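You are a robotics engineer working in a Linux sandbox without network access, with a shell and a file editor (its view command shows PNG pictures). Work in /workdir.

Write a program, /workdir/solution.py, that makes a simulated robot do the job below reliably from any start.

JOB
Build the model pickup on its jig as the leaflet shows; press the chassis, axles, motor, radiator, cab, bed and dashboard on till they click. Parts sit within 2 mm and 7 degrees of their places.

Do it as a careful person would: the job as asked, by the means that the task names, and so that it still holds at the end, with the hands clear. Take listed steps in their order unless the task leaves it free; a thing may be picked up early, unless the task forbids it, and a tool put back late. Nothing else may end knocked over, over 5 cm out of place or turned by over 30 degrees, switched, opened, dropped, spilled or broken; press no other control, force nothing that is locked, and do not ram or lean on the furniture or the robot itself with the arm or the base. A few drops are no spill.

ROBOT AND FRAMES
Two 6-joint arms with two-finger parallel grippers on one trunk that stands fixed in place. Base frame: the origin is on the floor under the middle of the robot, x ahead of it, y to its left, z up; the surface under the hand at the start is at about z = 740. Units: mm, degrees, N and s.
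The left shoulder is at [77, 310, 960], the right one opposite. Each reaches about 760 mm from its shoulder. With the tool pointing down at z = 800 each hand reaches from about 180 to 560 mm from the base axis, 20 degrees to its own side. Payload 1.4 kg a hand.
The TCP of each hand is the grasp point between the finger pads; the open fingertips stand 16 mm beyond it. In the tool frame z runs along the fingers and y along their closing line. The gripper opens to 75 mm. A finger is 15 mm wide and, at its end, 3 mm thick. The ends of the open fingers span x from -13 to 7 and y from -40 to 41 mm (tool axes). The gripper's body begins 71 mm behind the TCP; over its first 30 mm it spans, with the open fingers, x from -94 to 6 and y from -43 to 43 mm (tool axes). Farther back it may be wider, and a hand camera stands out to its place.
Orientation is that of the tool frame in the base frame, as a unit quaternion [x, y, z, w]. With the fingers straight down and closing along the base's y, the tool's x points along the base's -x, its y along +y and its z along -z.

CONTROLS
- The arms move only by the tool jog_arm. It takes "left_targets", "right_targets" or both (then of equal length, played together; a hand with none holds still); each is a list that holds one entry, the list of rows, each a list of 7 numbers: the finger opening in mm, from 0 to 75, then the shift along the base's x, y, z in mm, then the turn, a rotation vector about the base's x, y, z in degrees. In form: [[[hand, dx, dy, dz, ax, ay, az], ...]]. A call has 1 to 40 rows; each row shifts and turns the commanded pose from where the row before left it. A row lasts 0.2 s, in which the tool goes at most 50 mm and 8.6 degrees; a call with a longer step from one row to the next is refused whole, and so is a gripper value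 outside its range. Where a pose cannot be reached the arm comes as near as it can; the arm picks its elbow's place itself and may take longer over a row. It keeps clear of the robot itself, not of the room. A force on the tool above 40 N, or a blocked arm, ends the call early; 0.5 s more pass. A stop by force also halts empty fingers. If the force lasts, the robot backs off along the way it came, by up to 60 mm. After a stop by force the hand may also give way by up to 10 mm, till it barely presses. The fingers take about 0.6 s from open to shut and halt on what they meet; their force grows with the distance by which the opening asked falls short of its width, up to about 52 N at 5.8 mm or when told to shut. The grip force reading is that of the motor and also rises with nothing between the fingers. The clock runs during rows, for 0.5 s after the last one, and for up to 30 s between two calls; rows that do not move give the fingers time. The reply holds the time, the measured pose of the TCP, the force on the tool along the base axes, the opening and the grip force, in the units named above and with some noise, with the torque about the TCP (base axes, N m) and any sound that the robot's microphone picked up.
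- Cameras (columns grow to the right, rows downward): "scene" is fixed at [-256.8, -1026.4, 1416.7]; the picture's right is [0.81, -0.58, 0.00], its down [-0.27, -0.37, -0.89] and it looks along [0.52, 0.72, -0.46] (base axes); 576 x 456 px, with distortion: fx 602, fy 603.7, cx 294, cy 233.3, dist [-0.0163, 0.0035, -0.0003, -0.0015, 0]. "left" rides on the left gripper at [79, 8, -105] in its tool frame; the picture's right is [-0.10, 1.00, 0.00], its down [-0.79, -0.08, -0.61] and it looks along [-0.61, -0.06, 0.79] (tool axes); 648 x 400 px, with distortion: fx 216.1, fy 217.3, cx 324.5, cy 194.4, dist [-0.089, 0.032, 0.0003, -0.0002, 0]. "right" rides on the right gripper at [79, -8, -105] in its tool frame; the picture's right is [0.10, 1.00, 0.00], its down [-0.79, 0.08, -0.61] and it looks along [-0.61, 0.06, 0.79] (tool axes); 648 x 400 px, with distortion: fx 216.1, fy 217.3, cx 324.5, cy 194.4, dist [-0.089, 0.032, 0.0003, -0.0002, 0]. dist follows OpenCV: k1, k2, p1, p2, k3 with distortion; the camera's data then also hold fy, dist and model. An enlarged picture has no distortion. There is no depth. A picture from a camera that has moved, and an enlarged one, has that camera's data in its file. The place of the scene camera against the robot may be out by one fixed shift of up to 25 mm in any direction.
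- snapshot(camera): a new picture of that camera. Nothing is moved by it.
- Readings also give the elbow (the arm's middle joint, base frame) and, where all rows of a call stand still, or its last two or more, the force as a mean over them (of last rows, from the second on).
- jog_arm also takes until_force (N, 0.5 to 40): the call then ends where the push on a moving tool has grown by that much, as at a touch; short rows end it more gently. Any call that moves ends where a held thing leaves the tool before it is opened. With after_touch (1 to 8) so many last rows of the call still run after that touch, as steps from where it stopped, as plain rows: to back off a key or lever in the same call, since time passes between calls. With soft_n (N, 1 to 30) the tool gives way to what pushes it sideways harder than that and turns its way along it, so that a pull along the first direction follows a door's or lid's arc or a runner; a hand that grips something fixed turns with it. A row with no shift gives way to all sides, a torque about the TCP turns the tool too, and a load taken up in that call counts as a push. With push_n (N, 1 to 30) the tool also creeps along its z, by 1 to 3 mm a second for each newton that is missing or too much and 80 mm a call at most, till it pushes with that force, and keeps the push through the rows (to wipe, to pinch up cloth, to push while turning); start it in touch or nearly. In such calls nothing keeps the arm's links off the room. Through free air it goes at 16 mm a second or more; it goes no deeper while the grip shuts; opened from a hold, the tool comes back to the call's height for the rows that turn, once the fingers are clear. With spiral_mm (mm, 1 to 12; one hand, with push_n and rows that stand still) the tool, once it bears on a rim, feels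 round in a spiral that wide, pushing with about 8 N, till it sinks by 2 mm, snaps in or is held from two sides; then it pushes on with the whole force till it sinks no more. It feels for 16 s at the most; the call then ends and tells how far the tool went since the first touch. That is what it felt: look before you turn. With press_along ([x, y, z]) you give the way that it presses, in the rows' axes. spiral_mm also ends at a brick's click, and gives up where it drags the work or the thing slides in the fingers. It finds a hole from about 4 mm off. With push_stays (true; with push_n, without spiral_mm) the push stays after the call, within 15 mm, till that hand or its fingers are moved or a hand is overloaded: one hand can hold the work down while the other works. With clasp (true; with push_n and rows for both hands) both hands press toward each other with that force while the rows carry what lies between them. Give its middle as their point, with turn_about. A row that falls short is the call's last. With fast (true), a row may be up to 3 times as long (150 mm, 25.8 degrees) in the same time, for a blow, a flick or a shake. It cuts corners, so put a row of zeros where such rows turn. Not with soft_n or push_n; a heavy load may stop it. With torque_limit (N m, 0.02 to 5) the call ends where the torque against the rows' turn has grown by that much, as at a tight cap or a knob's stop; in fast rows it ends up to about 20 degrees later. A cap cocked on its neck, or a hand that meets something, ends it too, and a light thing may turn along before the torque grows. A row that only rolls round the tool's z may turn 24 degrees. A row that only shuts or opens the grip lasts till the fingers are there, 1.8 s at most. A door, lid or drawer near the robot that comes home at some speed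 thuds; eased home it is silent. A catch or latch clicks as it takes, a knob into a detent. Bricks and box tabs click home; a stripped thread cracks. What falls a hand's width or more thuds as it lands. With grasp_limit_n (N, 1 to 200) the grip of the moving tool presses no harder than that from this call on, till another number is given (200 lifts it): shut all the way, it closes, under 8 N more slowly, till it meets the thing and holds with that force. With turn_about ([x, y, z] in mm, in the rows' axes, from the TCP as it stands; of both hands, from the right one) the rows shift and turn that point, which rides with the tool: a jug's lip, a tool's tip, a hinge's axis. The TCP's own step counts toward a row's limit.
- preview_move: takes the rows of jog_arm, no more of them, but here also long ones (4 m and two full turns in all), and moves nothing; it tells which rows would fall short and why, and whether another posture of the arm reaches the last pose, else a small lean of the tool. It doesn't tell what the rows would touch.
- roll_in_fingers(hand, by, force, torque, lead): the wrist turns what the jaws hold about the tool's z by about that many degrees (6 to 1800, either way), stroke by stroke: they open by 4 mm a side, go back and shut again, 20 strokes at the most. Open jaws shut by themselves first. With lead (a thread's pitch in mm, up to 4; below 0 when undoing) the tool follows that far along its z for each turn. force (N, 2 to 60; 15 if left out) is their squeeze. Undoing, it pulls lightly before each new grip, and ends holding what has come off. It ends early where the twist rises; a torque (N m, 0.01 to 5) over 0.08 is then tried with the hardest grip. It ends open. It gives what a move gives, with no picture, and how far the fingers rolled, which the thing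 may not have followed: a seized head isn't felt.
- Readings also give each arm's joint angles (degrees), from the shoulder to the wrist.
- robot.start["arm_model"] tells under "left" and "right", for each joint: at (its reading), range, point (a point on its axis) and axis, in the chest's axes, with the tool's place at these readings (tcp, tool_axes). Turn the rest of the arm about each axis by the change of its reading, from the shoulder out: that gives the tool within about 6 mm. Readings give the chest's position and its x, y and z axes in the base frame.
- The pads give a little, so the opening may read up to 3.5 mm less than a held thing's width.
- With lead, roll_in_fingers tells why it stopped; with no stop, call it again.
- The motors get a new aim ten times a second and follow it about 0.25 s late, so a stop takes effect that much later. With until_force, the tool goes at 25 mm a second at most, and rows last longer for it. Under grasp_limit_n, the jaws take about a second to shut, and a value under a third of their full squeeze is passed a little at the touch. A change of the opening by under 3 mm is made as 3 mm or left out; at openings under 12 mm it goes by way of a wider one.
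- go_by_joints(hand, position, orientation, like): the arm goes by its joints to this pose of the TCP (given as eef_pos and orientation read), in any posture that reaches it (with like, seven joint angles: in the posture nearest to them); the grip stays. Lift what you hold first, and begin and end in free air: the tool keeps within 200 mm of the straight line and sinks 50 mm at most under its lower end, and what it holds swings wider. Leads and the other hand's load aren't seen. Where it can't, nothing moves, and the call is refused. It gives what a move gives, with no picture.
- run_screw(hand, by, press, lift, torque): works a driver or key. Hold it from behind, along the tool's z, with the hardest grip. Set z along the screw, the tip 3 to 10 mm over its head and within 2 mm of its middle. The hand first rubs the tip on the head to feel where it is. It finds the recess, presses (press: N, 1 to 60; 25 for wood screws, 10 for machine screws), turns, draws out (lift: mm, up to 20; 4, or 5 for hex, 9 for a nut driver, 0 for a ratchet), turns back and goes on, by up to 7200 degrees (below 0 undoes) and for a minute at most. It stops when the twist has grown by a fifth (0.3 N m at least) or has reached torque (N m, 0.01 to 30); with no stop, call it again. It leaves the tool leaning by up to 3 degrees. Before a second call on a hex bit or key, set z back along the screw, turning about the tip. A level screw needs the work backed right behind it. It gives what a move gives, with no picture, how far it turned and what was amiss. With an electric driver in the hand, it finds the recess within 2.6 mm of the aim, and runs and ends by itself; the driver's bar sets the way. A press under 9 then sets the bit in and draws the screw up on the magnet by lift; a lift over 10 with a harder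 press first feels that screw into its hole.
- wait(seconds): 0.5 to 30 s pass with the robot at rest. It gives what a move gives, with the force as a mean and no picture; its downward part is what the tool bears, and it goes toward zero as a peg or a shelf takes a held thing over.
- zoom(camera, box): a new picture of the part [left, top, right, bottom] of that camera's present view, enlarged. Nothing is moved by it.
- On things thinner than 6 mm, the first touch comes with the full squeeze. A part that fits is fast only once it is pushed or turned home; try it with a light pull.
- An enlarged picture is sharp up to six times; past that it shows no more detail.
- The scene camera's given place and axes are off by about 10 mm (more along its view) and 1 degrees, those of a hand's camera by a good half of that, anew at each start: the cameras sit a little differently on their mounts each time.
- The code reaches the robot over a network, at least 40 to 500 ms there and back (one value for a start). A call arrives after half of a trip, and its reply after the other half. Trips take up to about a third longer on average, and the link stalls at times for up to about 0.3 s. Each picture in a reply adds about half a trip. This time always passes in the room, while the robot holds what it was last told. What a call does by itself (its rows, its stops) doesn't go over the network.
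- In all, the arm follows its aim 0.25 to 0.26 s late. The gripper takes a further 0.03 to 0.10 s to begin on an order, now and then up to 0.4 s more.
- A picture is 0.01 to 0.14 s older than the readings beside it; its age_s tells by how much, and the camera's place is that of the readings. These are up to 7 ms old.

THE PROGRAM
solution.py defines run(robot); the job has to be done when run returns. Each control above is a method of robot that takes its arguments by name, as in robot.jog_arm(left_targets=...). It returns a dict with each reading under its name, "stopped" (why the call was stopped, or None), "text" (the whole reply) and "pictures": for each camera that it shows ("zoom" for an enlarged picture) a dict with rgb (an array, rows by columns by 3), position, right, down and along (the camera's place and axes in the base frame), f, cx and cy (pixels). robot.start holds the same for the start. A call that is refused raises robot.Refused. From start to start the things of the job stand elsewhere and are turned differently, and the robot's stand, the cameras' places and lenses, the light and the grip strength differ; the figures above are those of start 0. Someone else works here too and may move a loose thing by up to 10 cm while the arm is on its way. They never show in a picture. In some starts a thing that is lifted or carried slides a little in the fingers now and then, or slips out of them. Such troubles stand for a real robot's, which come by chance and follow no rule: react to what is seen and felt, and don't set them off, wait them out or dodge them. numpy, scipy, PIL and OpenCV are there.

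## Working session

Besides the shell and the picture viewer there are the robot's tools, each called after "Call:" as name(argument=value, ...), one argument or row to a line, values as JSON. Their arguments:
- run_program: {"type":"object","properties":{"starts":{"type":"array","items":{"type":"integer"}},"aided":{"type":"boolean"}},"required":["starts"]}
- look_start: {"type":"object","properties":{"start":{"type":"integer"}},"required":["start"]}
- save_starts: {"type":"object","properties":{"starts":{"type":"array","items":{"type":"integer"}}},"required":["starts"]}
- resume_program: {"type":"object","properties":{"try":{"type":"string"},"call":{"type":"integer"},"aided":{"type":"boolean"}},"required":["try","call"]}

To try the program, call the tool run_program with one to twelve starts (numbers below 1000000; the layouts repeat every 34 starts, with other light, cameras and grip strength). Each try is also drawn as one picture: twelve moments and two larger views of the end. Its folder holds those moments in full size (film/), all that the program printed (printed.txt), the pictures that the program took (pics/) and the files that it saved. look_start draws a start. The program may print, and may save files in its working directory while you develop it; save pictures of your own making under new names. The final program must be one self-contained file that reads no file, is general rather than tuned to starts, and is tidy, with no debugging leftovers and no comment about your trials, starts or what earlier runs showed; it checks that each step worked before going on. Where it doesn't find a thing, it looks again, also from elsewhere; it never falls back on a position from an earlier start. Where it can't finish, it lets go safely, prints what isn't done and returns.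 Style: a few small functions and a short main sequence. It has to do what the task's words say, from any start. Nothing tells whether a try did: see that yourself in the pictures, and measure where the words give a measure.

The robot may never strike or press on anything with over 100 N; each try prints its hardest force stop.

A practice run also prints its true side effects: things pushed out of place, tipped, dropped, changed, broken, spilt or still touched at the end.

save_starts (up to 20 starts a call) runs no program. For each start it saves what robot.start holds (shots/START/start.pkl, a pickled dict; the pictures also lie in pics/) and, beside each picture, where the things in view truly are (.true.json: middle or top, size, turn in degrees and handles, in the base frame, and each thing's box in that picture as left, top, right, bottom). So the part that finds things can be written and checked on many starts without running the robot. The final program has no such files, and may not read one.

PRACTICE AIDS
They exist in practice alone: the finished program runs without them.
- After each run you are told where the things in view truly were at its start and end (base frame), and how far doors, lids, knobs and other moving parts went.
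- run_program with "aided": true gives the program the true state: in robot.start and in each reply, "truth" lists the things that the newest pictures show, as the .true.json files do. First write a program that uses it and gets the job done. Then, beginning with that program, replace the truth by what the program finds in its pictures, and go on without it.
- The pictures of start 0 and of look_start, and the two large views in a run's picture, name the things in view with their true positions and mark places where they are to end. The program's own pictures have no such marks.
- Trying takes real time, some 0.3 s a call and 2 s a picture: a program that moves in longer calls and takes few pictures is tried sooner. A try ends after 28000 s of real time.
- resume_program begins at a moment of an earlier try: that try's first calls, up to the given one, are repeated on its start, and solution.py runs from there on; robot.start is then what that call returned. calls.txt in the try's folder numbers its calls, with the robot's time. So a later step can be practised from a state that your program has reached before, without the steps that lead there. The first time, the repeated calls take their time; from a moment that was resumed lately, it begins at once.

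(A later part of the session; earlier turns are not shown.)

```bash
cd /workdir; cat src/01*.py src/02*.py src/03*.py
```

```text
"""Builds the model pickup on its jig.

The world frame is that of the cutting mat: the origin lies in the middle of its near edge, x points
away from the robot, y to the left, z up from its top. The mat's grid tells where a hand's camera
truly is, and shape models of the parts, fitted to the edges in the pictures, tell where the parts are.
Lengths are in mm, angles in degrees.
"""
import itertools
from dataclasses import dataclass, field
from functools import cached_property, lru_cache

import cv2
import numpy as np
from scipy.optimize import milp
from scipy.spatial import ConvexHull, cKDTree
from scipy.spatial.transform import Rotation

cv2.setNumThreads(1)
norm = np.linalg.norm
X, Y, Z = np.eye(3)


# ---------------------------------------------------------------- poses

def turn(vector):
    """Rotation matrix of a rotation vector."""
    return Rotation.from_rotvec(np.radians(vector).reshape(-1, 3)).as_matrix().reshape(*np.shape(vector), 3)


def turn_of(matrix):
    """Rotation vector of a rotation matrix or of a pose."""
    return np.degrees(Rotation.from_matrix(matrix[..., :3, :3]).as_rotvec())


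def pose(place=(0, 0, 0), rotation=np.eye(3)):
    place, rotation = np.asarray(place, float), np.asarray(rotation)
    out = np.zeros(np.broadcast_shapes(place.shape[:-1], rotation.shape[:-2]) + (4, 4))
    out[..., :3, :3], out[..., :3, 3], out[..., 3, 3] = rotation, place, 1
    return out


def spin(axis, angle, place=(0, 0, 0)):
    """Pose at a place, turned about the x, y or z axis (0, 1, 2); takes arrays of angles."""
    angle = np.radians(angle)
    out = np.zeros(np.shape(angle) + (3, 3))
    i, j = (axis + 1) % 3, (axis + 2) % 3
    out[..., axis, axis] = 1
    out[..., i, i] = out[..., j, j] = np.cos(angle)
    out[..., j, i], out[..., i, j] = np.sin(angle), -np.sin(angle)
    return pose(place, out)


def inv(frame):
    back = np.swapaxes(frame[..., :3, :3], -1, -2)
    return pose(-(back @ frame[..., :3, 3:])[..., 0], back)


def apply(frame, points):
    return np.asarray(points, float) @ np.swapaxes(frame[..., :3, :3], -1, -2) + (
        frame[..., None, :3, 3] if frame.ndim > 2 else frame[:3, 3])


def moved(frame, step):
    """The pose shifted by step[:3] and turned about its own origin by step[3:], in the outer axes."""
    step = np.asarray(step, float)
    rotation = frame[..., :3, :3] if step.shape[-1] == 3 else turn(step[..., 3:]) @ frame[..., :3, :3]
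    return pose(frame[..., :3, 3] + step[..., :3], rotation)


def step_to(start, goal):
    """The step that moves one pose to another."""
    rotation = goal[..., :3, :3] @ np.swapaxes(start[..., :3, :3], -1, -2)
    return np.concatenate([goal[..., :3, 3] - start[..., :3, 3], turn_of(rotation)], -1)


def unit(vector):
    return vector / np.maximum(norm(vector, axis=-1, keepdims=True), 1e-9)


def tool_down(place, yaw=0, lean=0, sideways=0):
    """Tool pose with the fingers down; a positive lean swings them ahead, away from the camera."""
    return spin(2, yaw, place) @ spin(1, -np.asarray(lean)) @ spin(0, sideways) @ spin(1, 180)


# ---------------------------------------------------------------- arm kinematics (side: 1 right, -1 left)

JOINT_LOW = np.array([-148, -88, 2, -88, 2, -118.0])
JOINT_HIGH = np.array([173, 118, 175, 88, 178, 118.0])
STRETCHED = 22
TCP_FROM_WRIST = np.array([44.2, 0, 166.2])


def shoulder(side):
    return np.array([60, -300 * side, 960.1])


def links(side, q):
    """Frames of the six joints and of the tool in the robot's base frame."""
    q = np.moveaxis(np.asarray(q, float), -1, 0)
    steps = [spin(2, side * q[0], shoulder(side)), spin(1, q[1], (20, 0, 0)), spin(1, q[2], (0, 0, 264)),
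             spin(1, q[3], (-60, 0, 245)), spin(0, side * (q[4] - 90), (0, 0, 74)), spin(2, side * q[5]),
             pose(TCP_FROM_WRIST)]
    return list(itertools.accumulate(steps, np.matmul))


def joints_for(side, tool):
    """Joint angles for tool poses in the base frame; beyond its reach the elbow is at its stop."""
    wrist = tool[..., :3, 3] - tool[..., :3, :3] @ TCP_FROM_WRIST - shoulder(side)
    heading = np.arctan2(wrist[..., 1], wrist[..., 0])
    local = spin(2, -np.degrees(heading)) @ tool
    x, z = local[..., :3, 0], local[..., :3, 2]
    pitch = np.arctan2(z[..., 0], z[..., 2]) % (2 * np.pi)
    out = np.hypot(wrist[..., 0], wrist[..., 1]) - 20 - 74 * np.sin(pitch)
    up = wrist[..., 2] - 74 * np.cos(pitch)
    upper, fore, crank = 264.0, np.hypot(60, 245), np.arctan2(60, 245)
    cosine = (out ** 2 + up ** 2 - upper ** 2 - fore ** 2) / (2 * upper * fore)
    bend = np.where(cosine < 1, np.arccos(np.clip(cosine, -1, 1)), -crank)
    lift = np.arctan2(out, up) - np.arctan2(fore * np.sin(bend), upper + fore * np.cos(bend))
    level = np.stack([np.cos(pitch), 0 * pitch, -np.sin(pitch)], -1)
    roll = np.arctan2((x * np.cross(z, level)).sum(-1), (x * level).sum(-1))
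    return np.degrees(np.stack([side * heading, lift, bend + crank, pitch - lift - bend - crank,
                                np.pi / 2 - side * np.arcsin(np.clip(z[..., 1], -1, 1)), side * roll], -1))


def joint_margin(q):
    """How far the joints are from their stops and the arm from being stretched out."""
    return np.minimum(np.minimum(q - JOINT_LOW, JOINT_HIGH - q).min(-1), q[..., 2] - STRETCHED)


# ---------------------------------------------------------------- pictures and the mat's grid

MAT_DEPTH, MAT_HALF_WIDTH, MAT_THICKNESS, MAT_HEIGHT, GRID, TABLE_RIM = 540, 360, 6, 746, 20, 28


class View:
    """A picture with its lens and the camera's pose in the world."""

    def __init__(self, picture, camera):
        self.rgb, self.camera = picture["rgb"], camera
        self.focal = np.array([picture["f"], picture.get("fy", picture["f"])])
        self.centre = np.array([picture["cx"], picture["cy"]])
        self.dist = np.array(picture.get("dist", np.zeros(5)), float)
        self.size = np.array(self.rgb.shape[1::-1])
        self.sure, self.hand, self.mat = False, [], None

    @property
    def lens(self):
        return np.array([[self.focal[0], 0, self.centre[0]], [0, self.focal[1], self.centre[1]], [0, 0, 1]])

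    def straightened(self):
        """The view without the lens's distortion, with a mask of what the hand leaves to be seen."""
        view = View({"rgb": cv2.undistort(self.rgb, self.lens, self.dist), "f": self.focal[0], "fy": self.focal[1],
                     "cx": self.centre[0], "cy": self.centre[1]}, self.camera)
        view.mat, view.shown = self.mat, np.ones(self.rgb.shape[:2], np.uint8)
        for shape, frame in self.hand:
            for solid in shape.solids:
                corners = apply(frame, solid.corners)
                if (apply(inv(self.camera), corners)[:, 2] > 5).all():
                    cv2.fillConvexPoly(view.shown, cv2.convexHull(view.pixels(corners).astype(np.int32)), 0)
        return view

    def pixels(self, points):
        """Where world points lie in the picture."""
        local = (points - self.camera[:3, 3]) @ self.camera[:3, :3]
        flat = local[..., :2] / np.maximum(local[..., 2:], 1e-3)
        if self.dist.any():
            k1, k2, p1, p2, k3 = self.dist
            x, y = flat[..., 0], flat[..., 1]
            r = np.minimum(x * x + y * y, 6)
            flat = flat * (1 + r * (k1 + r * (k2 + r * k3)))[..., None] + np.stack(
                [2 * p1 * x * y + p2 * (r + 2 * x * x), p1 * (r + 2 * y * y) + 2 * p2 * x * y], -1)
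        return flat * self.focal + self.centre

    def rays(self, pixels):
        """Directions of pixels in the camera's axes."""
        flat = cv2.undistortPointsIter(np.array(pixels, float).reshape(-1, 1, 2), self.lens, self.dist, None, None,
                                       (cv2.TERM_CRITERIA_COUNT, 12, 0))[:, 0]
        return np.c_[flat, np.ones(len(flat))]

    def inside(self, pixels, border=1):
        return ((pixels >= border) & (pixels <= self.size - 1 - border)).all(-1)


def sample(image, pixels):
    """The image's values at pixels given as an array of rows by columns by 2."""
    return cv2.remap(image, pixels.astype(np.float32), None, cv2.INTER_LINEAR, borderMode=cv2.BORDER_REPLICATE)


def is_purple(rgb):
    red, green, blue = np.moveaxis(cv2.GaussianBlur(rgb.astype(np.float32), (0, 0), 1.0) + 4, -1, 0)
    return (blue > 1.2 * green) & (red > 0.93 * green) & (blue > 1.03 * red)


def mat_colour(rgb, otherwise):
    """The logarithm of the mat's colour in a picture, if enough of it shows."""
    purple = rgb[is_purple(rgb)]
    return np.median(np.log(purple.astype(np.float32) + 4), 0) if len(purple) > 5000 else otherwise


def grid_points(rgb):
    """Points on the thin bright lines of the mat, strongest first, and the lines' directions."""
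    grey = np.log(cv2.GaussianBlur(rgb.astype(np.float32) @ np.float32([0.35, 0.5, 0.15]), (0, 0), 1.1) + 10)
    gx, gy = cv2.Sobel(grey, -1, 1, 0, ksize=1) / 2, cv2.Sobel(grey, -1, 0, 1, ksize=1) / 2
    xx, yy = cv2.Sobel(grey, -1, 2, 0, ksize=1), cv2.Sobel(grey, -1, 0, 2, ksize=1)
    xy = cv2.Sobel(gx, -1, 0, 1, ksize=1) / 2
    ridge = np.maximum(np.hypot((xx - yy) / 2, xy) - (xx + yy) / 2, 0)
    on_mat = cv2.erode(is_purple(rgb).astype(np.uint8), np.ones((5, 5), np.uint8)) > 0
    y, x = np.nonzero(on_mat & (ridge > 0.004))
    angle = np.arctan2(*(cv2.GaussianBlur(-m * ridge, (0, 0), 1.5)[y, x] for m in (2 * xy, xx - yy))) / 2
    across = np.c_[np.cos(angle), np.sin(angle)]
    offset = across * ((gx[y, x] * across[:, 0] + gy[y, x] * across[:, 1]) / ridge[y, x])[:, None]
    keep = np.flatnonzero(abs(offset).max(1, initial=0) < 0.55)
    keep = keep[np.argsort(-ridge[y, x][keep])[:4000]]
    return (np.c_[x, y] + offset)[keep], across[keep, ::-1] * [-1, 1]


def on_mat_plane(camera, rays):
    ways = rays @ camera[:3, :3].T
    depth = -camera[2, 3] / np.minimum(ways[:, 2], -1e-3)
    return camera[:3, 3] + ways * depth[:, None], ways, depth


def lines_of_patch(points, axis, middle):
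    """For a small patch of roughly placed grid points: the line of each, and whether it lies on it."""
    warps = np.outer(np.exp(1j * np.radians(np.arange(-8, 9, 2))), np.arange(0.86, 1.15, 0.035)).ravel()
    warped = ((points[:, :2] - middle[:2]) @ [1, 1j])[:, None] * warps
    cells = np.zeros(len(points))
    for k, values in enumerate((warped.real, warped.imag)):
        values = values[axis == k] / GRID
        phases = np.exp(2j * np.pi * values).mean(0)
        best = abs(phases).argmax()
        cells[axis == k] = values[:, best] - np.angle(phases[best]) / (2 * np.pi) + np.round(middle[k] / GRID)
    return np.round(cells) * GRID, abs(cells - np.round(cells)) < 0.15


def grow_grid_fit(view, rays, axis, lines, used, doubt):
    """Fits the camera's pose to a patch of the grid, then to ever more of it."""
    camera, rows = view.camera, np.arange(len(rays))
    prior = 30 * np.diag(1 / np.r_[30, 30, doubt[0], [doubt[1]] * 3] ** 2)
    width, spread = 2.0, None
    for round_ in range(14):
        points, ways, depth = on_mat_plane(camera, rays)
        slope = np.eye(3)[axis]
        slope[:, 2] = -ways[rows, axis] / ways[:, 2]
        jacobian = np.c_[slope, np.radians(np.cross(points - camera[:3, 3], slope))]
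        noise = 0.5 * depth / view.focal[0] * norm(slope, axis=1)
        if round_ > 1:
            lines = np.round(points[rows, axis] / GRID) * GRID
            unsure = 6 * np.sqrt(((jacobian @ spread) * jacobian).sum(1))
            used, width = unsure < 3, np.hypot(unsure, 1.5 * noise)
        error = points[rows, axis] - lines
        weight = used / (noise * (1 + (error / width) ** 2)) ** 2
        spread = np.linalg.inv(jacobian.T @ (jacobian * weight[:, None]) + prior)
        camera = moved(camera, -spread @ (jacobian.T @ (weight * error) + prior @ step_to(view.camera, camera)))
    return np.mean(abs(error) < np.minimum(2 * noise + 0.3, 2)), camera, 9 * spread


def camera_from_grid(view, doubt):
    """The camera's pose (up to whole cells) and its covariance, or None if too little grid shows."""
    pixels, along = grid_points(view.rgb)
    if len(pixels) < 200:
        return None
    rays = view.rays(pixels)
    points, ways, depth = on_mat_plane(view.camera, rays)
    run = abs(on_mat_plane(view.camera, view.rays(pixels + along))[0] - points)[:, :2]
    keep = (run.min(1) < 0.4 * run.max(1)) & (depth < 600) & (unit(ways)[:, 2] < -0.3)
    rays, points, axis = rays[keep], points[keep], run[keep].argmin(1)
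    if len(rays) < 150:
        return None
    near = norm(points - view.camera[:3, 3], axis=1) ** -3
    best = (0.0, None, None)
    for middle in points[np.random.default_rng(0).choice(len(points), 8, p=near / near.sum())]:
        patch = norm(points - middle, axis=1) < 50
        if np.bincount(axis[patch], minlength=2).min() >= 30 and best[0] < 0.8:
            lines, used = np.zeros(len(rays)), patch.copy()
            lines[patch], used[patch] = lines_of_patch(points[patch], axis[patch], middle)
            best = max(best, grow_grid_fit(view, rays, axis, lines, used, doubt), key=lambda fit: fit[0])
    if best[0] < 0.6:
        return None
    camera = best[1]
    camera[:2, 3] -= np.round((camera[:2, 3] - view.camera[:2, 3]) / GRID) * GRID
    return camera, best[2]


def cells_off(view):
    """By how many mm (whole cells) the mat's outline lies off its place in this view, or None. Wood's colour
    speaks only against the mat's near half, as the far one is hidden by what stands on it."""
    reach = 14
    xs = np.arange(-reach * GRID, MAT_DEPTH + reach * GRID, GRID) + GRID / 2
    ys = np.arange(-MAT_HALF_WIDTH - reach * GRID, MAT_HALF_WIDTH + reach * GRID, GRID) + GRID / 2
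    pixels = view.pixels(np.stack(np.meshgrid(xs, ys, 0.0, indexing="ij"), -1)[:, :, 0])
    red, green, blue = np.moveaxis(sample(view.rgb, pixels).astype(float), -1, 0)
    purple = sample(is_purple(view.rgb).astype(np.float32), pixels) > 0.5
    wood = (red > 1.15 * blue) & (green > 1.05 * blue) & (red > 60)
    whole, near = np.ones((2, MAT_DEPTH // GRID, 2 * MAT_HALF_WIDTH // GRID), np.float32)
    near[len(near) // 2:] = 0
    score = sum(cv2.matchTemplate(np.float32(votes * view.inside(pixels)), outline, cv2.TM_CCORR)
                for votes, outline in ((purple, whole), (-1 * wood, near)))
    second, first = np.sort(score.ravel())[-2:]
    return (np.array(np.unravel_index(score.argmax(), score.shape)) - reach) * GRID if first - second > 2.5 else None


# ---------------------------------------------------------------- shapes made of convex pieces

class Solid:
    """A convex piece of one colour."""

    def __init__(self, corners, colour):
        corners = np.array(corners, float).reshape(-1, 3)
        self.hull, self.colour, self.corners = ConvexHull(corners), colour, corners
        self.planes = np.unique(self.hull.equations.round(4) + 0.0, axis=0)
        self.middle = (corners.min(0) + corners.max(0)) / 2
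        self.half = np.ptp(corners, axis=0) / 2

    def depth(self, points):
        """How far points lie outside (below zero: inside)."""
        return (points @ self.planes[:, :3].T + self.planes[:, 3]).max(-1)

    def edges(self, spacing):
        """Points along its edges, each with the length it stands for, its direction and its two faces' normals."""
        found = []
        for facet, neighbours in enumerate(self.hull.neighbors):
            for k, other in enumerate(neighbours):
                first, second = self.hull.equations[[facet, other], :3]
                if facet < other and first @ second < 0.9995:
                    start, end = self.corners[np.delete(self.hull.simplices[facet], k)]
                    length = norm(end - start)
                    count = int(length / spacing) + 1
                    along = unit(np.cross(first, second))
                    found += [np.r_[start + (end - start) * (i + 0.5) / count, length / count, along, first, second]
                              for i in range(count)]
        return np.array(found)

    def skin(self, spacing, rng):
        """Points spread evenly over its faces, with their normals."""
        a, b, c = np.moveaxis(self.corners[self.hull.simplices], 1, 0)
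        areas = np.cumsum(norm(np.cross(b - a, c - a), axis=1) / 2)
        facet = np.searchsorted(areas, np.arange(rng.uniform() * spacing ** 2, areas[-1], spacing ** 2))
        u, v = (np.outer(np.arange(len(facet)), [0.7548777, 0.5698403]) % 1).T[:, :, None]
        u, v = np.where(u + v > 1, 1 - u, u), np.where(u + v > 1, 1 - v, v)
        return np.c_[a[facet] + u * (b - a)[facet] + v * (c - a)[facet], self.hull.equations[facet, :3]]

    def blocks(self, points, rays):
        """Whether it lies on the rays that run from the points to points + rays."""
        height = points @ self.planes[:, :3].T + self.planes[:, 3] + 0.05
        rate = rays @ self.planes[:, :3].T
        crossing = -height / np.where(abs(rate) < 1e-9, 1e-9, rate)
        entering = rate <= -1e-9
        return np.where(entering, crossing, 0).max(1).clip(0) < np.where(entering, 1, crossing).min(1).clip(None, 1)


class Shape:
    """A rigid thing: points on its edges and on its skin, in its own frame."""

    def __init__(self, *groups):
        self.solids = [solid for group in groups for solid in group]
        self.corners = np.vstack([solid.corners for solid in self.solids])
        self.middles = np.array([solid.middle for solid in self.solids])
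        self.halves = np.array([solid.half for solid in self.solids])
        self.middle = (self.corners.min(0) + self.corners.max(0)) / 2
        self.radius = norm(self.corners - self.middle, axis=1).max()

    def depth(self, points, reach, solids=None):
        """How far points lie outside of it (or of some of its pieces), up to the reach."""
        depth = np.full(len(points), float(reach))
        for solid in self.solids if solids is None else solids:
            near = np.flatnonzero((abs(points - solid.middle) < solid.half + reach).all(1))
            depth[near] = np.minimum(depth[near], solid.depth(points[near]))
        return depth

    @cached_property
    def edges(self):
        """Edge points on the outside: place (3), length, direction (3), two normals (6), and whether it is a crease."""
        found = []
        for solid in self.solids:
            edges = solid.edges(1.5 if self.radius < 60 else 2.5)
            place, along, first, second = edges[:, :3], edges[:, 4:7], edges[:, 7:10], edges[:, 10:13]
            shown, seam = np.zeros((2, len(edges)), bool)
            alike = [other for other in self.solids if other is not solid and other.colour == solid.colour]
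            for normal, onward in ((first, np.cross(along, first)), (second, np.cross(second, along))):
                bare = self.depth(place + 0.03 * normal - 0.1 * onward, 1) > 0
                beyond = place + 0.3 * onward
                seam |= bare & (self.depth(beyond - 0.2 * normal, 1, alike) < 0) & (self.depth(beyond + 0.2 * normal, 1) > 0)
                shown |= bare
            found.append(np.c_[edges, (first * second).sum(1) < 0.75][shown & ~seam])
        return np.vstack(found)

    @cached_property
    def skin(self):
        """Points on the outside: place (3), normal (3), the area each stands for, and its colour."""
        rng, spacing = np.random.default_rng(0), 2.0 if self.radius < 60 else 3.0
        points = np.vstack([np.c_[skin, np.tile((spacing ** 2, solid.colour), (len(skin), 1))]
                            for solid in self.solids for skin in [solid.skin(spacing, rng)]])
        return points[self.depth(points[:, :3] + 0.03 * points[:, 3:6], 1) > 0]

    @cached_property
    def cloud(self):
        """Points on the outside for checks of room; large things get fewer of them."""
        return self.skin[::8, :3] if self.radius > 200 else np.r_[self.skin[:, :3], self.edges[self.edges[:, 13] > 0, :3]]

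    @cached_property
    def outline(self):
        """The corners of its convex hull."""
        return self.corners[ConvexHull(self.corners).vertices]

    def hides(self, points, eye):
        """Which points it hides from an eye, all in its own frame."""
        rays = eye - points
        ways, hidden = unit(rays), np.zeros(len(points), bool)
        ahead = ways @ self.middles.T - (ways * points).sum(1)[:, None]
        apart = (self.middles ** 2).sum(1) - 2 * points @ self.middles.T + (points ** 2).sum(1)[:, None]
        near = apart - np.maximum(ahead, 0) ** 2 < (self.halves ** 2).sum(1)
        for k in np.flatnonzero(near.any(0)):
            tried = np.flatnonzero(near[:, k] & ~hidden)
            hidden[tried] = self.solids[k].blocks(points[tried], rays[tried])
        return hidden

    def seen_edges(self, eye, every=1):
        """The creases and outlines that show from an eye in its own frame."""
        edges = self.edges[::every]
        rays = eye - edges[:, :3]
        first, second = (rays * edges[:, 7:10]).sum(1) > 0, (rays * edges[:, 10:13]).sum(1) > 0
        edges = edges[np.where(edges[:, 13] > 0, first | second, first != second)]
        return edges[~self.hides(edges[:, :3] + 0.03 * (edges[:, 7:10] + edges[:, 10:13]), eye)]

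    def seen_paint(self, eye, up, every):
        """The skin that shows its paint to an eye. Chrome that faces sideways mirrors the bench instead."""
        skin = self.skin[::every]
        ways, normals = unit(eye - skin[:, :3]), skin[:, 3:6]
        facing = (ways * normals).sum(1)
        skin = skin[(facing > 0) & ((skin[:, 7] != CHROME) | (2 * facing * (normals @ up) - ways @ up > 0.1))]
        return skin[~self.hides(skin[:, :3], eye)]


BLACK, WHITE, CHROME, GREY, RED, YELLOW, TAN, WOOD, BLUE, GLASS = range(10)


def box(xs, ys, zs, colour):
    return [Solid(list(itertools.product(xs, ys, zs)), colour)]


def prism(outline, axis, ends, colour):
    """An outline in the plane of the other two axes, drawn out along an axis."""
    return [Solid([np.insert(np.array(outline, float), axis, end, 1) for end in ends], colour)]


def mirrored(*corners):
    """An outline from the corners of its one half."""
    return [(side * y, z) for y, z in corners for side in (1, -1)]


def rounded(xs, ys, radii):
    """Outline of a rectangle with round corners: one radius, or one for the low and one for the high x."""
    return [(x + r * sx * (np.cos(a) - 1), y + r * sy * (np.sin(a) - 1)) for x, sx, r in zip(xs, (-1, 1), np.ones(2) * radii)
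            for y, sy in zip(ys, (-1, 1)) for a in np.radians([0, 30, 60, 90])]


def cushion(xs, ys, zs, radius, frame, colour):
    """A box with all edges rounded."""
    rings = [np.insert(rounded(np.add(xs, (cut, -cut)), np.add(ys, (cut, -cut)), radius - cut), 2, z + way * rise, 1)
             for z, way in zip(zs, (1, -1)) for cut, rise in radius * np.array([(0, 1), (0.13, 0.5), (0.5, 0.13), (1, 0)])]
    return [Solid(apply(frame, np.unique(np.vstack(rings).round(6), axis=0)), colour)]


def ring(middle, axis, radius, sides):
    across = unit(np.cross(axis, X if abs(axis[0]) < 0.9 else Y))
    angles = np.linspace(0, 2 * np.pi, sides, endpoint=False)[:, None]
    return middle + radius * (1 + 3.3 / sides ** 2) * (np.cos(angles) * across + np.sin(angles) * np.cross(axis, across))


def lathe(place, axis, profile, colour, sides=12):
    """A body of revolution; its profile lists (height, radius)."""
    return [Solid([ring(place + height * axis, axis, radius, sides) for height, radius in profile], colour)]


def tube(path, radius, colour):
    path = np.array(path, float)
    ways = unit(np.diff(path, axis=0))
    rings = [ring(point, way, radius, 12) for point, way in zip(path, unit(np.r_[ways[:1], ways] + np.r_[ways, ways[-1:]]))]
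    return [Solid(pair, colour) for pair in zip(rings, rings[1:])]


def arch(half_width, foot, top, bend):
    """Path of a hoop in the plane x = 0."""
    side = [(0, half_width, foot)] + [(0, half_width + bend * (np.cos(a) - 1), top + bend * (np.sin(a) - 1))
                                      for a in np.radians([0, 22.5, 45, 67.5, 90])]
    return np.r_[side, np.multiply(side, (1, -1, 1))[::-1]]


def pegs(height, colour, *places):
    """Tapered pegs; each place is (x, y, radius)."""
    return [solid for x, y, r in places for solid in lathe((x, y, height), Z, [(0, r), (4, r), (6, r - 0.9)], colour)]
```

```bash
cd /workdir; cat src/04*.py src/05*.py
```

```text
# ---------------------------------------------------------------- the kit (x ahead, y left, z up from the foot)

def jig_shape():
    return Shape(box((-99.6, 99.6), (-34.8, 34.8), (0, 10), BLUE), box((33.5, 56.9), (-19.8, 19.8), (10, 32.1), BLUE),
                 box((-56.9, -33.2), (-19.8, 19.8), (10, 32.1), BLUE), pegs(32.1, GREY, (45.2, 0, 2.8), (-44.8, 0, 2.1)),
                 prism([(74, 13), (74, -13), (94.2, 0)], 2, (10, 10.15), WHITE))


def chassis_shape():
    bars = [(-93.8, -81), (-63.2, -28.4), (2, 13.7), (29.4, 65), (74.4, 103.8)]
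    studs = [(x, side * y, 2.4) for x, y in ((117, 12), (-117, 12), (98.1, 16), (-88, 16)) for side in (1, -1)]
    keys = [(81.1, 10, 2.9), (81.1, -10, 2), (59, 0, 2.9), (35, 0, 2), (7.9, 0, 2.9), (-34.1, 0, 2), (-56.5, 0, 2.9), (-102, 0, 2)]
    return Shape(prism(rounded((-123, -97.8), (-21.8, 21.8), (3, 0)), 2, (0, 10), BLACK),
                 prism(rounded((110.3, 123), (-21.8, 21.8), (0, 3)), 2, (0, 10), BLACK),
                 *(box((-97.8, 110.3), ys, (0, 10), BLACK) for ys in ((-21.8, -14.2), (14.2, 21.8))),
                 *(box(xs, (-14.2, 14.2), (0, 10), BLACK) for xs in bars), pegs(10, BLACK, *studs, *keys),
                 prism([(88, 8), (88, -8), (103.7, 0)], 2, (10, 10.15), WHITE))


def axle_shape():
    return Shape(box((-5.9, 5.9), (-33.7, 33.7), (0, 9.8), GREY),
                 *(lathe((0, 0, 5.2), way, [(33.7, 3), (48.1, 3), (50.1, 1.7)], CHROME) for way in (Y, -Y)))


def wheel_shape():
    tyre = [(-8, 19.5), (-6.6, 22), (-4.1, 23), (4.1, 23), (6.6, 22), (8, 19.5)]
    return Shape(lathe((0, 0, 0), Y, tyre, BLACK, 32), lathe((0, 0, 0), Y, [(-8.1, 18.5), (8.1, 18.5)], WHITE, 32),
                 lathe((0, 0, 0), Y, [(-8.2, 14.1), (8.2, 14.1)], CHROME, 32))


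def motor_shape():
    block = mirrored((11.8, 8.9), (17.1, 15), (17.1, 24.1), (5.9, 27.2))
    covers = [cushion((-18.9, 18.9), (-4.2, 4.2), (0, 3.7), 1.2, spin(0, -side * 26, (0, side * 12.5, 25.5)), CHROME) for side in (1, -1)]
    pipes = [tube([(x, side * 16, 20.5), (x - 0.3, side * 18.5, 18.9), (x - 0.6, side * 19.8, 16.5), (x - 3.2, side * 20.1, 8.2)], 1.8, CHROME)
             for x in np.arange(-1.5, 2) * 9 + 1.7 for side in (1, -1)]
    return Shape(box((-21.8, 21.8), (-11.6, 11.6), (0, 8.9), YELLOW), prism(block, 0, (-20.8, 20.8), YELLOW), *covers, *pipes,
                 lathe((0, 0, 0), Z, [(32.3, 10), (36.4, 10), (38, 1)], CHROME, 24))


def radiator_shape():
    shell = mirrored((17.8, 8.2), (17.8, 30.9), (16.1, 35.3), (10.1, 38.5), (4, 40.3), (0, 40.8))
    grille = mirrored((14.6, 9.8), (14.6, 30.5), (13.1, 33.5), (6.5, 35.9), (0, 37.3))
    lamps = [lathe((0, side * 22.5, 27), X, profile, colour, 16) for side in (1, -1)
             for profile, colour in (([(-2.9, 2), (2, 4.5), (6.9, 5)], CHROME), ([(6.9, 4.3), (7.1, 4.3)], WOOD))]
    return Shape(box((-6.7, 6.7), (-17.7, 17.7), (0, 8.2), CHROME), prism(shell, 0, (-4.5, 4.6), CHROME), *lamps,
                 prism(grille, 0, (4.6, 4.75), BLACK))


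def cab_shape():
    return Shape(prism(rounded((14.8, 32.9), (-30, 30), (0, 4)), 2, (0, 28), RED),
                 prism(rounded((-32.9, -30.2), (-30, 30), (2.9, 0)), 2, (0, 28), RED),
                 *(box((-30.2, 14.8), ys, (0, 28), RED) for ys in ((-30, -26.9), (26.9, 30))),
                 *(box((-30.2, 14.8), (-26.9, 26.9), zs, colour) for zs, colour in (((0, 8), RED), ((8, 9.2), BLACK))),
                 pegs(28, RED, (24, 18, 2.8), (24, -18, 2)),
                 pegs(9.2, RED, *((x, y, r) for x, r in ((-9.6, 2.2), (-20.6, 1.7)) for y in (13.5, -13.5))))


def seat_shape():
    return Shape(cushion((-11.9, 11.9), (-11, 11), (0, 12.5), 1.5, pose(), TAN),
                 cushion((-3.4, 3.4), (-11, 11), (0, 24.1), 2.2, spin(1, -5.5, (-8.3, 0, 11)), TAN))


def dashboard_shape():
    rim = [(0, 7 * np.cos(a), 7 * np.sin(a)) for a in np.radians(np.arange(0, 361, 22.5))]
    return Shape(prism(rounded((-8.8, 8.8), (-28.6, 28.6), 2.2), 2, (0, 10), RED), pegs(10, RED, (0.2, 18, 1.9), (0.2, -18, 2)),
                 tube(apply(spin(1, 14.8, (-15.5, 13, 9)), rim), 1.1, BLACK), tube([(-8.8, 13, 5), (-15.5, 13, 9)], 1.2, BLACK))


def windshield_shape():
    return Shape(box((-5.8, 5.8), (-26.6, 26.6), (0, 7.6), CHROME), tube(arch(24.8, 7.6, 29.6, 3.8), 1.5, CHROME),
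                 box((-0.5, 0.5), (-23.5, 23.5), (7.6, 27.5), GLASS))


def bed_shape():
    return Shape(prism(rounded((27, 29.9), (-28, 28), (0, 2)), 2, (0, 26), RED),
                 prism(rounded((-29.9, -27), (-28, 28), (2, 0)), 2, (0, 26), RED),
                 *(box((-27, 27), ys, (11, 26), RED) for ys in ((-28, -25), (25, 28))),
                 box((-27, -16), (-28, 28), (0, 11), RED), box((-2, 27), (-28, 28), (0, 11), RED),
                 box((-27, 27), (-25, 25), (11, 16.2), WOOD),
                 pegs(16.2, RED, *((x, side * y, 2.4) for x, y in ((18, 15), (-11, 10)) for side in (1, -1))))


def tank_shape():
    return Shape(box((-8.5, 8.5), (-15.9, 15.9), (0, 7.5), BLACK),
                 lathe((0, 0, 17.5), Y, [(-19, 7), (-16.6, 10.3), (16.6, 10.3), (19, 7)], WHITE, 24),
                 *(lathe((0, y, 17.5), Y, [(-1.2, 10.6), (1.2, 10.6)], BLACK, 24) for y in (-10, 10)),
                 lathe((0, 0, 0), Z, [(27, 2.4), (30.1, 2.4)], CHROME))


def roll_bar_shape():
    return Shape(box((-6.5, 6.5), (-22.6, 22.6), (0, 8), CHROME), tube(arch(20, 8, 43.2, 8.8), 2.7, CHROME),
                 *(lathe((0, y, 0), Z, [(8, 2.8), (12, 2.8)], CHROME) for y in (-20, 20)))


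def bumper_shape():
    return Shape(prism(rounded((-5.8, 5.8), (-33, 33), 5), 2, (0, 11.4), CHROME),
                 *(lathe((6.5, y, 0), Z, [(1.4, 1), (2, 2.4), (15.2, 2.4), (16.4, 1)], CHROME) for y in (-20, 20)))


def rack_shape():
    return Shape(box((-87.1, 87.1), (-23.8, 23.8), (0, 12.2), WOOD))


def leaflet_shape():
    return Shape([Solid(apply(spin(1, 30), box((0, 3), (-210, 210), (6, 307), WHITE)[0].corners), WHITE)])


@lru_cache(None)
def jaws_shape(gap):
    """The jaws in the tool's frame. A finger's sections are: z, its back in x, and its inner and outer face in y."""
    sections = [(16, -7, 0, 2.8), (-13, -32, 0, 8), (-34, -57, 1.8, 17), (-50, -93, 3, 25), (-72, -96, 3, 26)]
    fingers = [Solid([(x, side * (gap / 2 + y), z) for z, back, *ys in pair for x in (back, 6) for y in ys], BLACK)
               for side in (1, -1) for pair in zip(sections, sections[1:])]
    return Shape(fingers, box((-98, 8), (-47, 47), (-92, -62), BLACK))


@lru_cache(None)
def hand_shape(gap):
    """The jaws with their motor, the wrist, and the camera on its rod."""
    return Shape(jaws_shape(gap).solids, box((-89, -10), (-33, 33), (-168, -92), BLACK),
                 lathe((-44, 0, 0), Z, [(-215, 50), (-168, 50)], BLACK, 8), box((-10, 75), (-16, 16), (-131, -119), BLACK),
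                 prism([(90, -108), (104, -126), (84, -143), (70, -122)], 1, (-30, 30), BLACK))


# ---------------------------------------------------------------- the arms

CAMERA_MOUNT = {1: pose((79.1, -7.9, -104.6), turn((-30.57, -27.72, 81.05))),
                -1: pose((79.1, 7.9, -104.6), turn((-28.45, -31.36, 91.71)))}
OPEN = 75
STIFFNESS, FLEX = 1000 * np.array([80, 80, 80, 10, 10, 10]), 0.22


class Mishap(Exception):
    """Something did not go as planned."""


def turning(axes, levers):
    """The steps, as columns, of points at the ends of levers that turn by a degree about axes."""
    return np.swapaxes(np.concatenate([np.radians(np.cross(axes, levers)), axes + 0 * levers], -1), -1, -2)


class Calibration:
    """Maps an arm's readings to true poses in the world, learnt from the camera's sights of the grid.

    Its values: the shoulder's pose (6), the joints' zeros (6), their give under gravity (6), their
    backlash (6) and the camera's seat on its mount (6). The joints make up for the shift that their
    zeros give the TCP in the home posture.
    """
    USUAL = np.r_[np.zeros(12), 0, 0.05, 0, 0.45, 0.4, 0, -0.13, 0, 0, 0, -0.04, 0, np.zeros(6)]
    DOUBT = np.r_[200, 200, 6, 1, 1, 1, 1, 1, 1, 3, 2, 2, 1e-3, 0.06, 0.06, 0.2, 0.5, 1e-3,
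                  0.03, 0.01, 0.01, 0.01, 0.02, 0.02, 5, 5, 5, 0.6, 0.6, 0.6]
    SCATTER = np.diag([0.4, 0.4, 0.25, 0.06, 0.06, 0.07]) ** 2
    HOME = np.array([0, 6, 100, 74, 90, 0])

    def __init__(self, side):
        self.side, self.values, self.sights = side, self.USUAL.copy(), []
        self.spread, home = np.diag(self.DOUBT ** 2), links(side, self.HOME)
        self.making_up = -self.jacobian(home, home[-1][:3, 3]) * np.c_[[1, 1, 1, 0, 0, 0]]
        self.update_frames()

    def update_frames(self):
        self.base = moved(pose(shoulder(self.side) - (260, 0, MAT_HEIGHT)), self.values[:6]) @ pose(-shoulder(self.side))
        self.zeros, self.backlash = self.values[6:12], self.values[18:24]
        self.shift, self.mount = self.making_up[:3] @ self.zeros, moved(CAMERA_MOUNT[self.side], self.values[24:])

    def jacobian(self, frames, point):
        """The step of a point of the hand for a degree of each joint."""
        axes = np.stack([frame[..., :3, k] * (self.side if k != 1 else 1) for frame, k in zip(frames, (2, 1, 1, 1, 0, 2))], -2)
        return turning(axes, point[..., None, :] - np.stack([frame[..., :3, 3] for frame in frames[:6]], -2))

    def effects(self, q, slack):
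        """How the zeros, the give and the backlash turn the joints away from their readings."""
        frames, loads = links(self.side, np.maximum(q, (-np.inf, -np.inf, 25, -np.inf, -np.inf, -np.inf))), 0
        for link, middle, weight in ((1, (0, 0, 132), 12), (2, (-50, 0, 130), 10), (3, (0, 0, 50), 4), (5, (0, 0, 70), 10)):
            rise = self.jacobian(frames, (frames[link] @ (*middle, 1))[..., :3])[..., 2, :]
            loads = loads - np.degrees(rise) * weight / 1000 * (np.arange(6) <= link)
        zeros = np.eye(6) + np.linalg.solve(self.jacobian(frames, frames[-1][..., :3, 3]) + 1e-6 * np.eye(6), self.making_up)
        return np.concatenate([zeros, np.eye(6) * loads[..., None], np.eye(6) * (slack + 0 * q)[..., None]], -1)

    def tool(self, q, slack):
        return self.base @ links(self.side, q + self.effects(q, slack) @ self.values[6:24])[-1]

    def linear(self, q, effects):
        """Camera poses for the readings, and how they change with the values."""
        frames = [self.base @ frame for frame in links(self.side, q + effects @ self.values[6:24])]
        camera = frames[-1] @ self.mount
        base, seat = np.tile(np.eye(6), (2, len(q), 1, 1))
        base[:, :, 3:] = turning(np.eye(3), camera[:, None, :3, 3] - apply(self.base, shoulder(self.side)))
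        seat[:, :3, :3] = seat[:, 3:, 3:] = frames[-1][:, :3, :3]
        return camera, np.concatenate([base, self.jacobian(frames, camera[:, :3, 3]) @ effects, seat], 2)

    def doubt(self, q, slack):
        """Covariance of the camera's pose as told by a reading."""
        jacobian = self.linear(q[None], self.effects(q, slack)[None])[1][0]
        return jacobian @ self.spread @ jacobian.T + self.SCATTER

    def learn(self, q, slack, camera, spread):
        self.sights.append((q, self.effects(q, slack), camera, np.linalg.inv(spread + self.SCATTER)))
        q, effects, seen, weight = map(np.array, zip(*self.sights))
        for _ in range(3 if len(q) < 20 else 1):
            told, jacobian = self.linear(q, effects)
            error = step_to(told, seen)[..., None]
            surprise = (np.swapaxes(error, 1, 2) @ weight @ error) if len(q) > 8 else 0
            weighted = np.swapaxes(jacobian, 1, 2) @ (weight / np.sqrt(1 + surprise / 20))
            self.spread = np.linalg.inv((weighted @ jacobian).sum(0) + np.diag(self.DOUBT ** -2))
            self.values += self.spread @ ((weighted @ error).sum(0)[:, 0] - (self.values - self.USUAL) / self.DOUBT ** 2)
            self.update_frames()


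class Arm:
    """One arm, moved to poses of the world."""

    def __init__(self, robot, name):
        self.robot, self.name, self.side = robot, name, 1 if name == "right" else -1
        self.q, self.slack, self.clicks, self.mat = None, np.zeros(6), 0, np.log([90, 80, 120], dtype=np.float32)
        self.forget()
        self.note(robot.start)
        self.camera_as_told = apply(inv(self.reading), robot.start["pictures"][name]["position"])
        self.aim, self.adrift, self.opening = self.reading, True, OPEN
        self.load, self.load_in_view, self.load_gap = None, None, 0

    def forget(self):
        """Begins its calibration anew."""
        self.calibration, self.last_sight = Calibration(self.side), (np.zeros(6), np.zeros(6))

    def call(self, control, **arguments):
        """Works a control of the robot and takes note of what it heard and read."""
        reply = getattr(self.robot, control)(**arguments)
        self.clicks += sum(line.startswith("heard") and "snap" in line for line in reply["text"].splitlines())
        if self.name + "_eef_pos" in reply:
            self.note(reply)
        return reply

    def note(self, reply):
        self.reading = pose(reply[self.name + "_eef_pos"], Rotation.from_quat(reply[self.name + "_orientation"]).as_matrix())
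        q = joints_for(self.side, self.reading)
        if self.q is not None:
            self.slack = np.clip(self.slack + (q - self.q) / 0.14, -1, 1)
        self.q, self.gap, self.reply = q, reply[self.name + "_finger_gap"], reply
        self.force = np.array(reply.get(self.name + "_mean force", reply[self.name + "_ft_force"]))

    def remainder(self, q):
        """What the calibration left unexplained in the last sight; it holds only near that posture."""
        seen_at, step = self.last_sight
        return step * np.exp(-norm(q - seen_at) ** 2 / 25 ** 2)

    @property
    def tool(self):
        return moved(self.calibration.tool(self.q, self.slack), self.remainder(self.q))

    @property
    def held(self):
        """The load's pose in the tool's frame. It is kept in the camera's, in which it was seen."""
        return self.calibration.mount @ self.load_in_view

    def hold(self, load, held):
        self.load, self.load_in_view, self.load_gap = load, inv(self.calibration.mount) @ held, self.gap

    def release(self):
        """Gives up the load where it is."""
        self.load.pose, self.load = self.tool @ self.held, None

    def rough_joints(self, tools):
        return joints_for(self.side, moved(inv(self.calibration.base) @ tools, -self.calibration.shift)) - self.calibration.zeros

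    def joints(self, tools):
        """The joint readings at which the tool has these poses, backlash left aside."""
        q = rough = self.rough_joints(tools)
        for _ in range(3):
            q = q + (rough - self.rough_joints(self.calibration.tool(q, 0))).clip(-4, 4)
        return q

    def exact_joints(self, tool):
        q = self.joints(moved(tool, -self.remainder(self.rough_joints(tool))))
        way = q - (self.q + self.calibration.backlash * self.slack)
        return q - self.calibration.backlash * np.where(abs(way) > 0.03, np.sign(way), self.slack)

    def margin(self, tools):
        """How far the joints, as read and as they truly stand, are from their stops in these poses."""
        read, true = self.rough_joints(tools), joints_for(self.side, inv(self.calibration.base) @ tools)
        return np.min([joint_margin(read), joint_margin(true), read[..., 2] - STRETCHED - norm(self.calibration.shift)], 0)

    def shapes(self):
        """The hand and its load, each with its pose in the tool's frame."""
        return [(hand_shape(round(max(self.gap, self.opening))), pose())] + ([(self.load.kind.shape, self.held)] if self.load else [])

    def raised(self, q, height, share):
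        """The posture with the hand and its load at least at a height, and a share of the way to where it has most play."""
        tool = self.calibration.tool(q, 0)
        way = (apply(self.calibration.base, (330, -230 * self.side, 900)) - tool[:3, 3]) * (1, 1, 0)
        lowest = min(apply(tool @ held, shape.outline)[:, 2].min() for shape, held in self.shapes())
        step = share * way + Z * max(0, height - lowest)
        return self.joints(moved(tool, step)) if step.any() else q

    def play(self, aims, **options):
        """Runs through commanded poses of the base frame; tells whether the arm kept up with them."""
        for first in range(0, len(aims), 40):
            path = np.array([self.aim, *aims[first:first + 40]])
            rows = np.c_[np.full(len(path) - 1, self.opening), step_to(path[:-1], path[1:])]
            reply = self.call("jog_arm", **{self.name + "_targets": [rows.round(4).tolist()]}, **options)
            stopped = reply["stopped"] or "short" in reply["text"] or options
            self.aim, self.adrift = (self.reading, True) if stopped else (path[-1], self.adrift)
            if self.load and self.gap < max(self.load_gap - 5, self.load_gap / 2):
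                name = self.load.kind.name
                self.release()
                raise Mishap(f"the {name} slipped out of the fingers")
            if stopped:
                return False
        return True

    def anchor(self):
        """After a stop the commanded pose is known only roughly; this sets it anew. Needs free air."""
        if self.adrift:
            try:
                reply = self.call("go_by_joints", hand=self.name, position=self.aim[:3, 3].tolist(), like=self.reply[self.name + "_joint angles"],
                                  orientation=Rotation.from_matrix(self.aim[:3, :3]).as_quat().tolist())
            except self.robot.Refused:
                return
            self.adrift = bool(reply["stopped"])

    def through(self, postures, rest=1, stride=40, **options):
        """Moves by the joints through the postures, in rows of at most the stride."""
        aims, start = [], joints_for(self.side, self.aim)
        for goal in postures:
            count = 1
            while True:
                path = links(self.side, np.linspace(start, goal, count + 1))[-1]
                steps = step_to(path[:-1], path[1:])
                need = max(norm(steps[:, :3], axis=1).max() / stride, norm(steps[:, 3:], axis=1).max() / 8.3)
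                if need <= 1:
                    break
                count = max(count + 1, int(count * need))
            aims, start = aims + list(path[1:]), goal
        return self.play(aims + aims[-1:] * rest, **options)

    def straight(self, goal, stride=15, **options):
        """Moves in a straight line to a pose."""
        start = self.tool
        step = step_to(start, goal)
        count = int(norm(step[:3]) / 30) + 1
        between = [self.joints(moved(start, step * k / count)) for k in range(1, count)]
        return self.through(between + [self.exact_joints(goal)], stride=stride, **options)

    @property
    def lead(self):
        """How far the joints' aim is ahead of them, which is what their friction takes."""
        return joints_for(self.side, self.aim) - self.q

    def creep(self, goal, way, across, along):
        """Goes on against the way to a pose nearby; while it misses by more than so much across and along
        the way, it backs up and comes again. Tells whether it got near."""
        run_up = self.joints(moved(goal, 10 * way)) - self.joints(goal)
        for gain, shares in ((1, (0.2, 0)), *[(0.6, (1, 0.6, 0.3, 0))] * 5):
            aim = joints_for(self.side, self.aim) + gain * (self.exact_joints(goal) - self.q)
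            self.through([aim + share * run_up for share in shares], stride=6)
            miss = step_to(self.tool, goal)[:3]
            if norm(miss) > 7 or norm(np.cross(miss, way)) < across and abs(miss @ way) < along:
                break
        return norm(miss) < 4

    def pushing(self, q, force, point):
        """The aim at which the soft joints, held up in a posture, push with a force at a point."""
        frames = [self.calibration.base @ frame for frame in links(self.side, q)]
        torque = np.degrees(force @ self.calibration.jacobian(frames, point - self.calibration.base[:3, :3] @ self.calibration.shift)[:3])
        return q + np.degrees(torque / STIFFNESS)

    def grip(self, opening):
        self.opening = opening
        self.play([self.aim])

    def look(self):
        """A wide picture. The grid in it corrects the camera's pose and teaches the calibration."""
        for _ in range(3):
            picture = self.call("snapshot", camera=self.name)["pictures"][self.name]
            if norm(apply(self.reading, self.camera_as_told) - picture["position"]) < 0.9:
                break
            self.call("wait", seconds=0.5)
        view = View(picture, self.tool @ self.calibration.mount)
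        doubt = np.sqrt(np.diag(self.calibration.doubt(self.q, self.slack)))
        fit = camera_from_grid(view, (2 * doubt[2], 2 * doubt[3:].max()))
        view.hand = [(jaws_shape(round(self.gap)), self.tool)]
        view.mat = self.mat = mat_colour(view.rgb, self.mat)
        if fit is None:
            return view
        told, view.camera = view.camera, fit[0]
        shift = cells_off(view) if doubt[:2].max() > 3.5 else np.zeros(2)
        view.camera = told if shift is None else moved(view.camera, -np.r_[shift, 0])
        if shift is None or (abs(step_to(told, view.camera)) > 6 * np.hypot(doubt, np.sqrt(np.diag(fit[1])))).any():
            view.camera = told
            return view
        self.calibration.learn(self.q, self.slack, view.camera, fit[1])
        tool = self.calibration.tool(self.q, self.slack)
        told, scatter = tool @ self.calibration.mount, 4 * Calibration.SCATTER
        view.camera = moved(told, scatter @ np.linalg.solve(scatter + fit[1], step_to(told, view.camera)))
        self.last_sight = self.q, step_to(tool, view.camera @ inv(self.calibration.mount))
        view.sure, view.hand = True, [(jaws_shape(round(self.gap)), self.tool)]
        return view

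    def enlarge(self, view, pixels):
        """An enlarged picture that holds some pixels of the wide view that was just taken."""
        pixels = np.clip(pixels, 0, view.size)
        low, high = pixels.min(0), pixels.max(0)
        half = view.size / 2 * np.clip(((high - low) / view.size).max(), 1 / 6, 1)
        middle = np.clip((low + high) / 2, half, view.size - half)
        box = np.r_[middle - half, middle + half].round().astype(int).tolist()
        close = View(self.call("zoom", camera=self.name, box=box)["pictures"]["zoom"], view.camera)
        close.sure, close.hand, close.mat = view.sure, view.hand, view.mat
        return close
```

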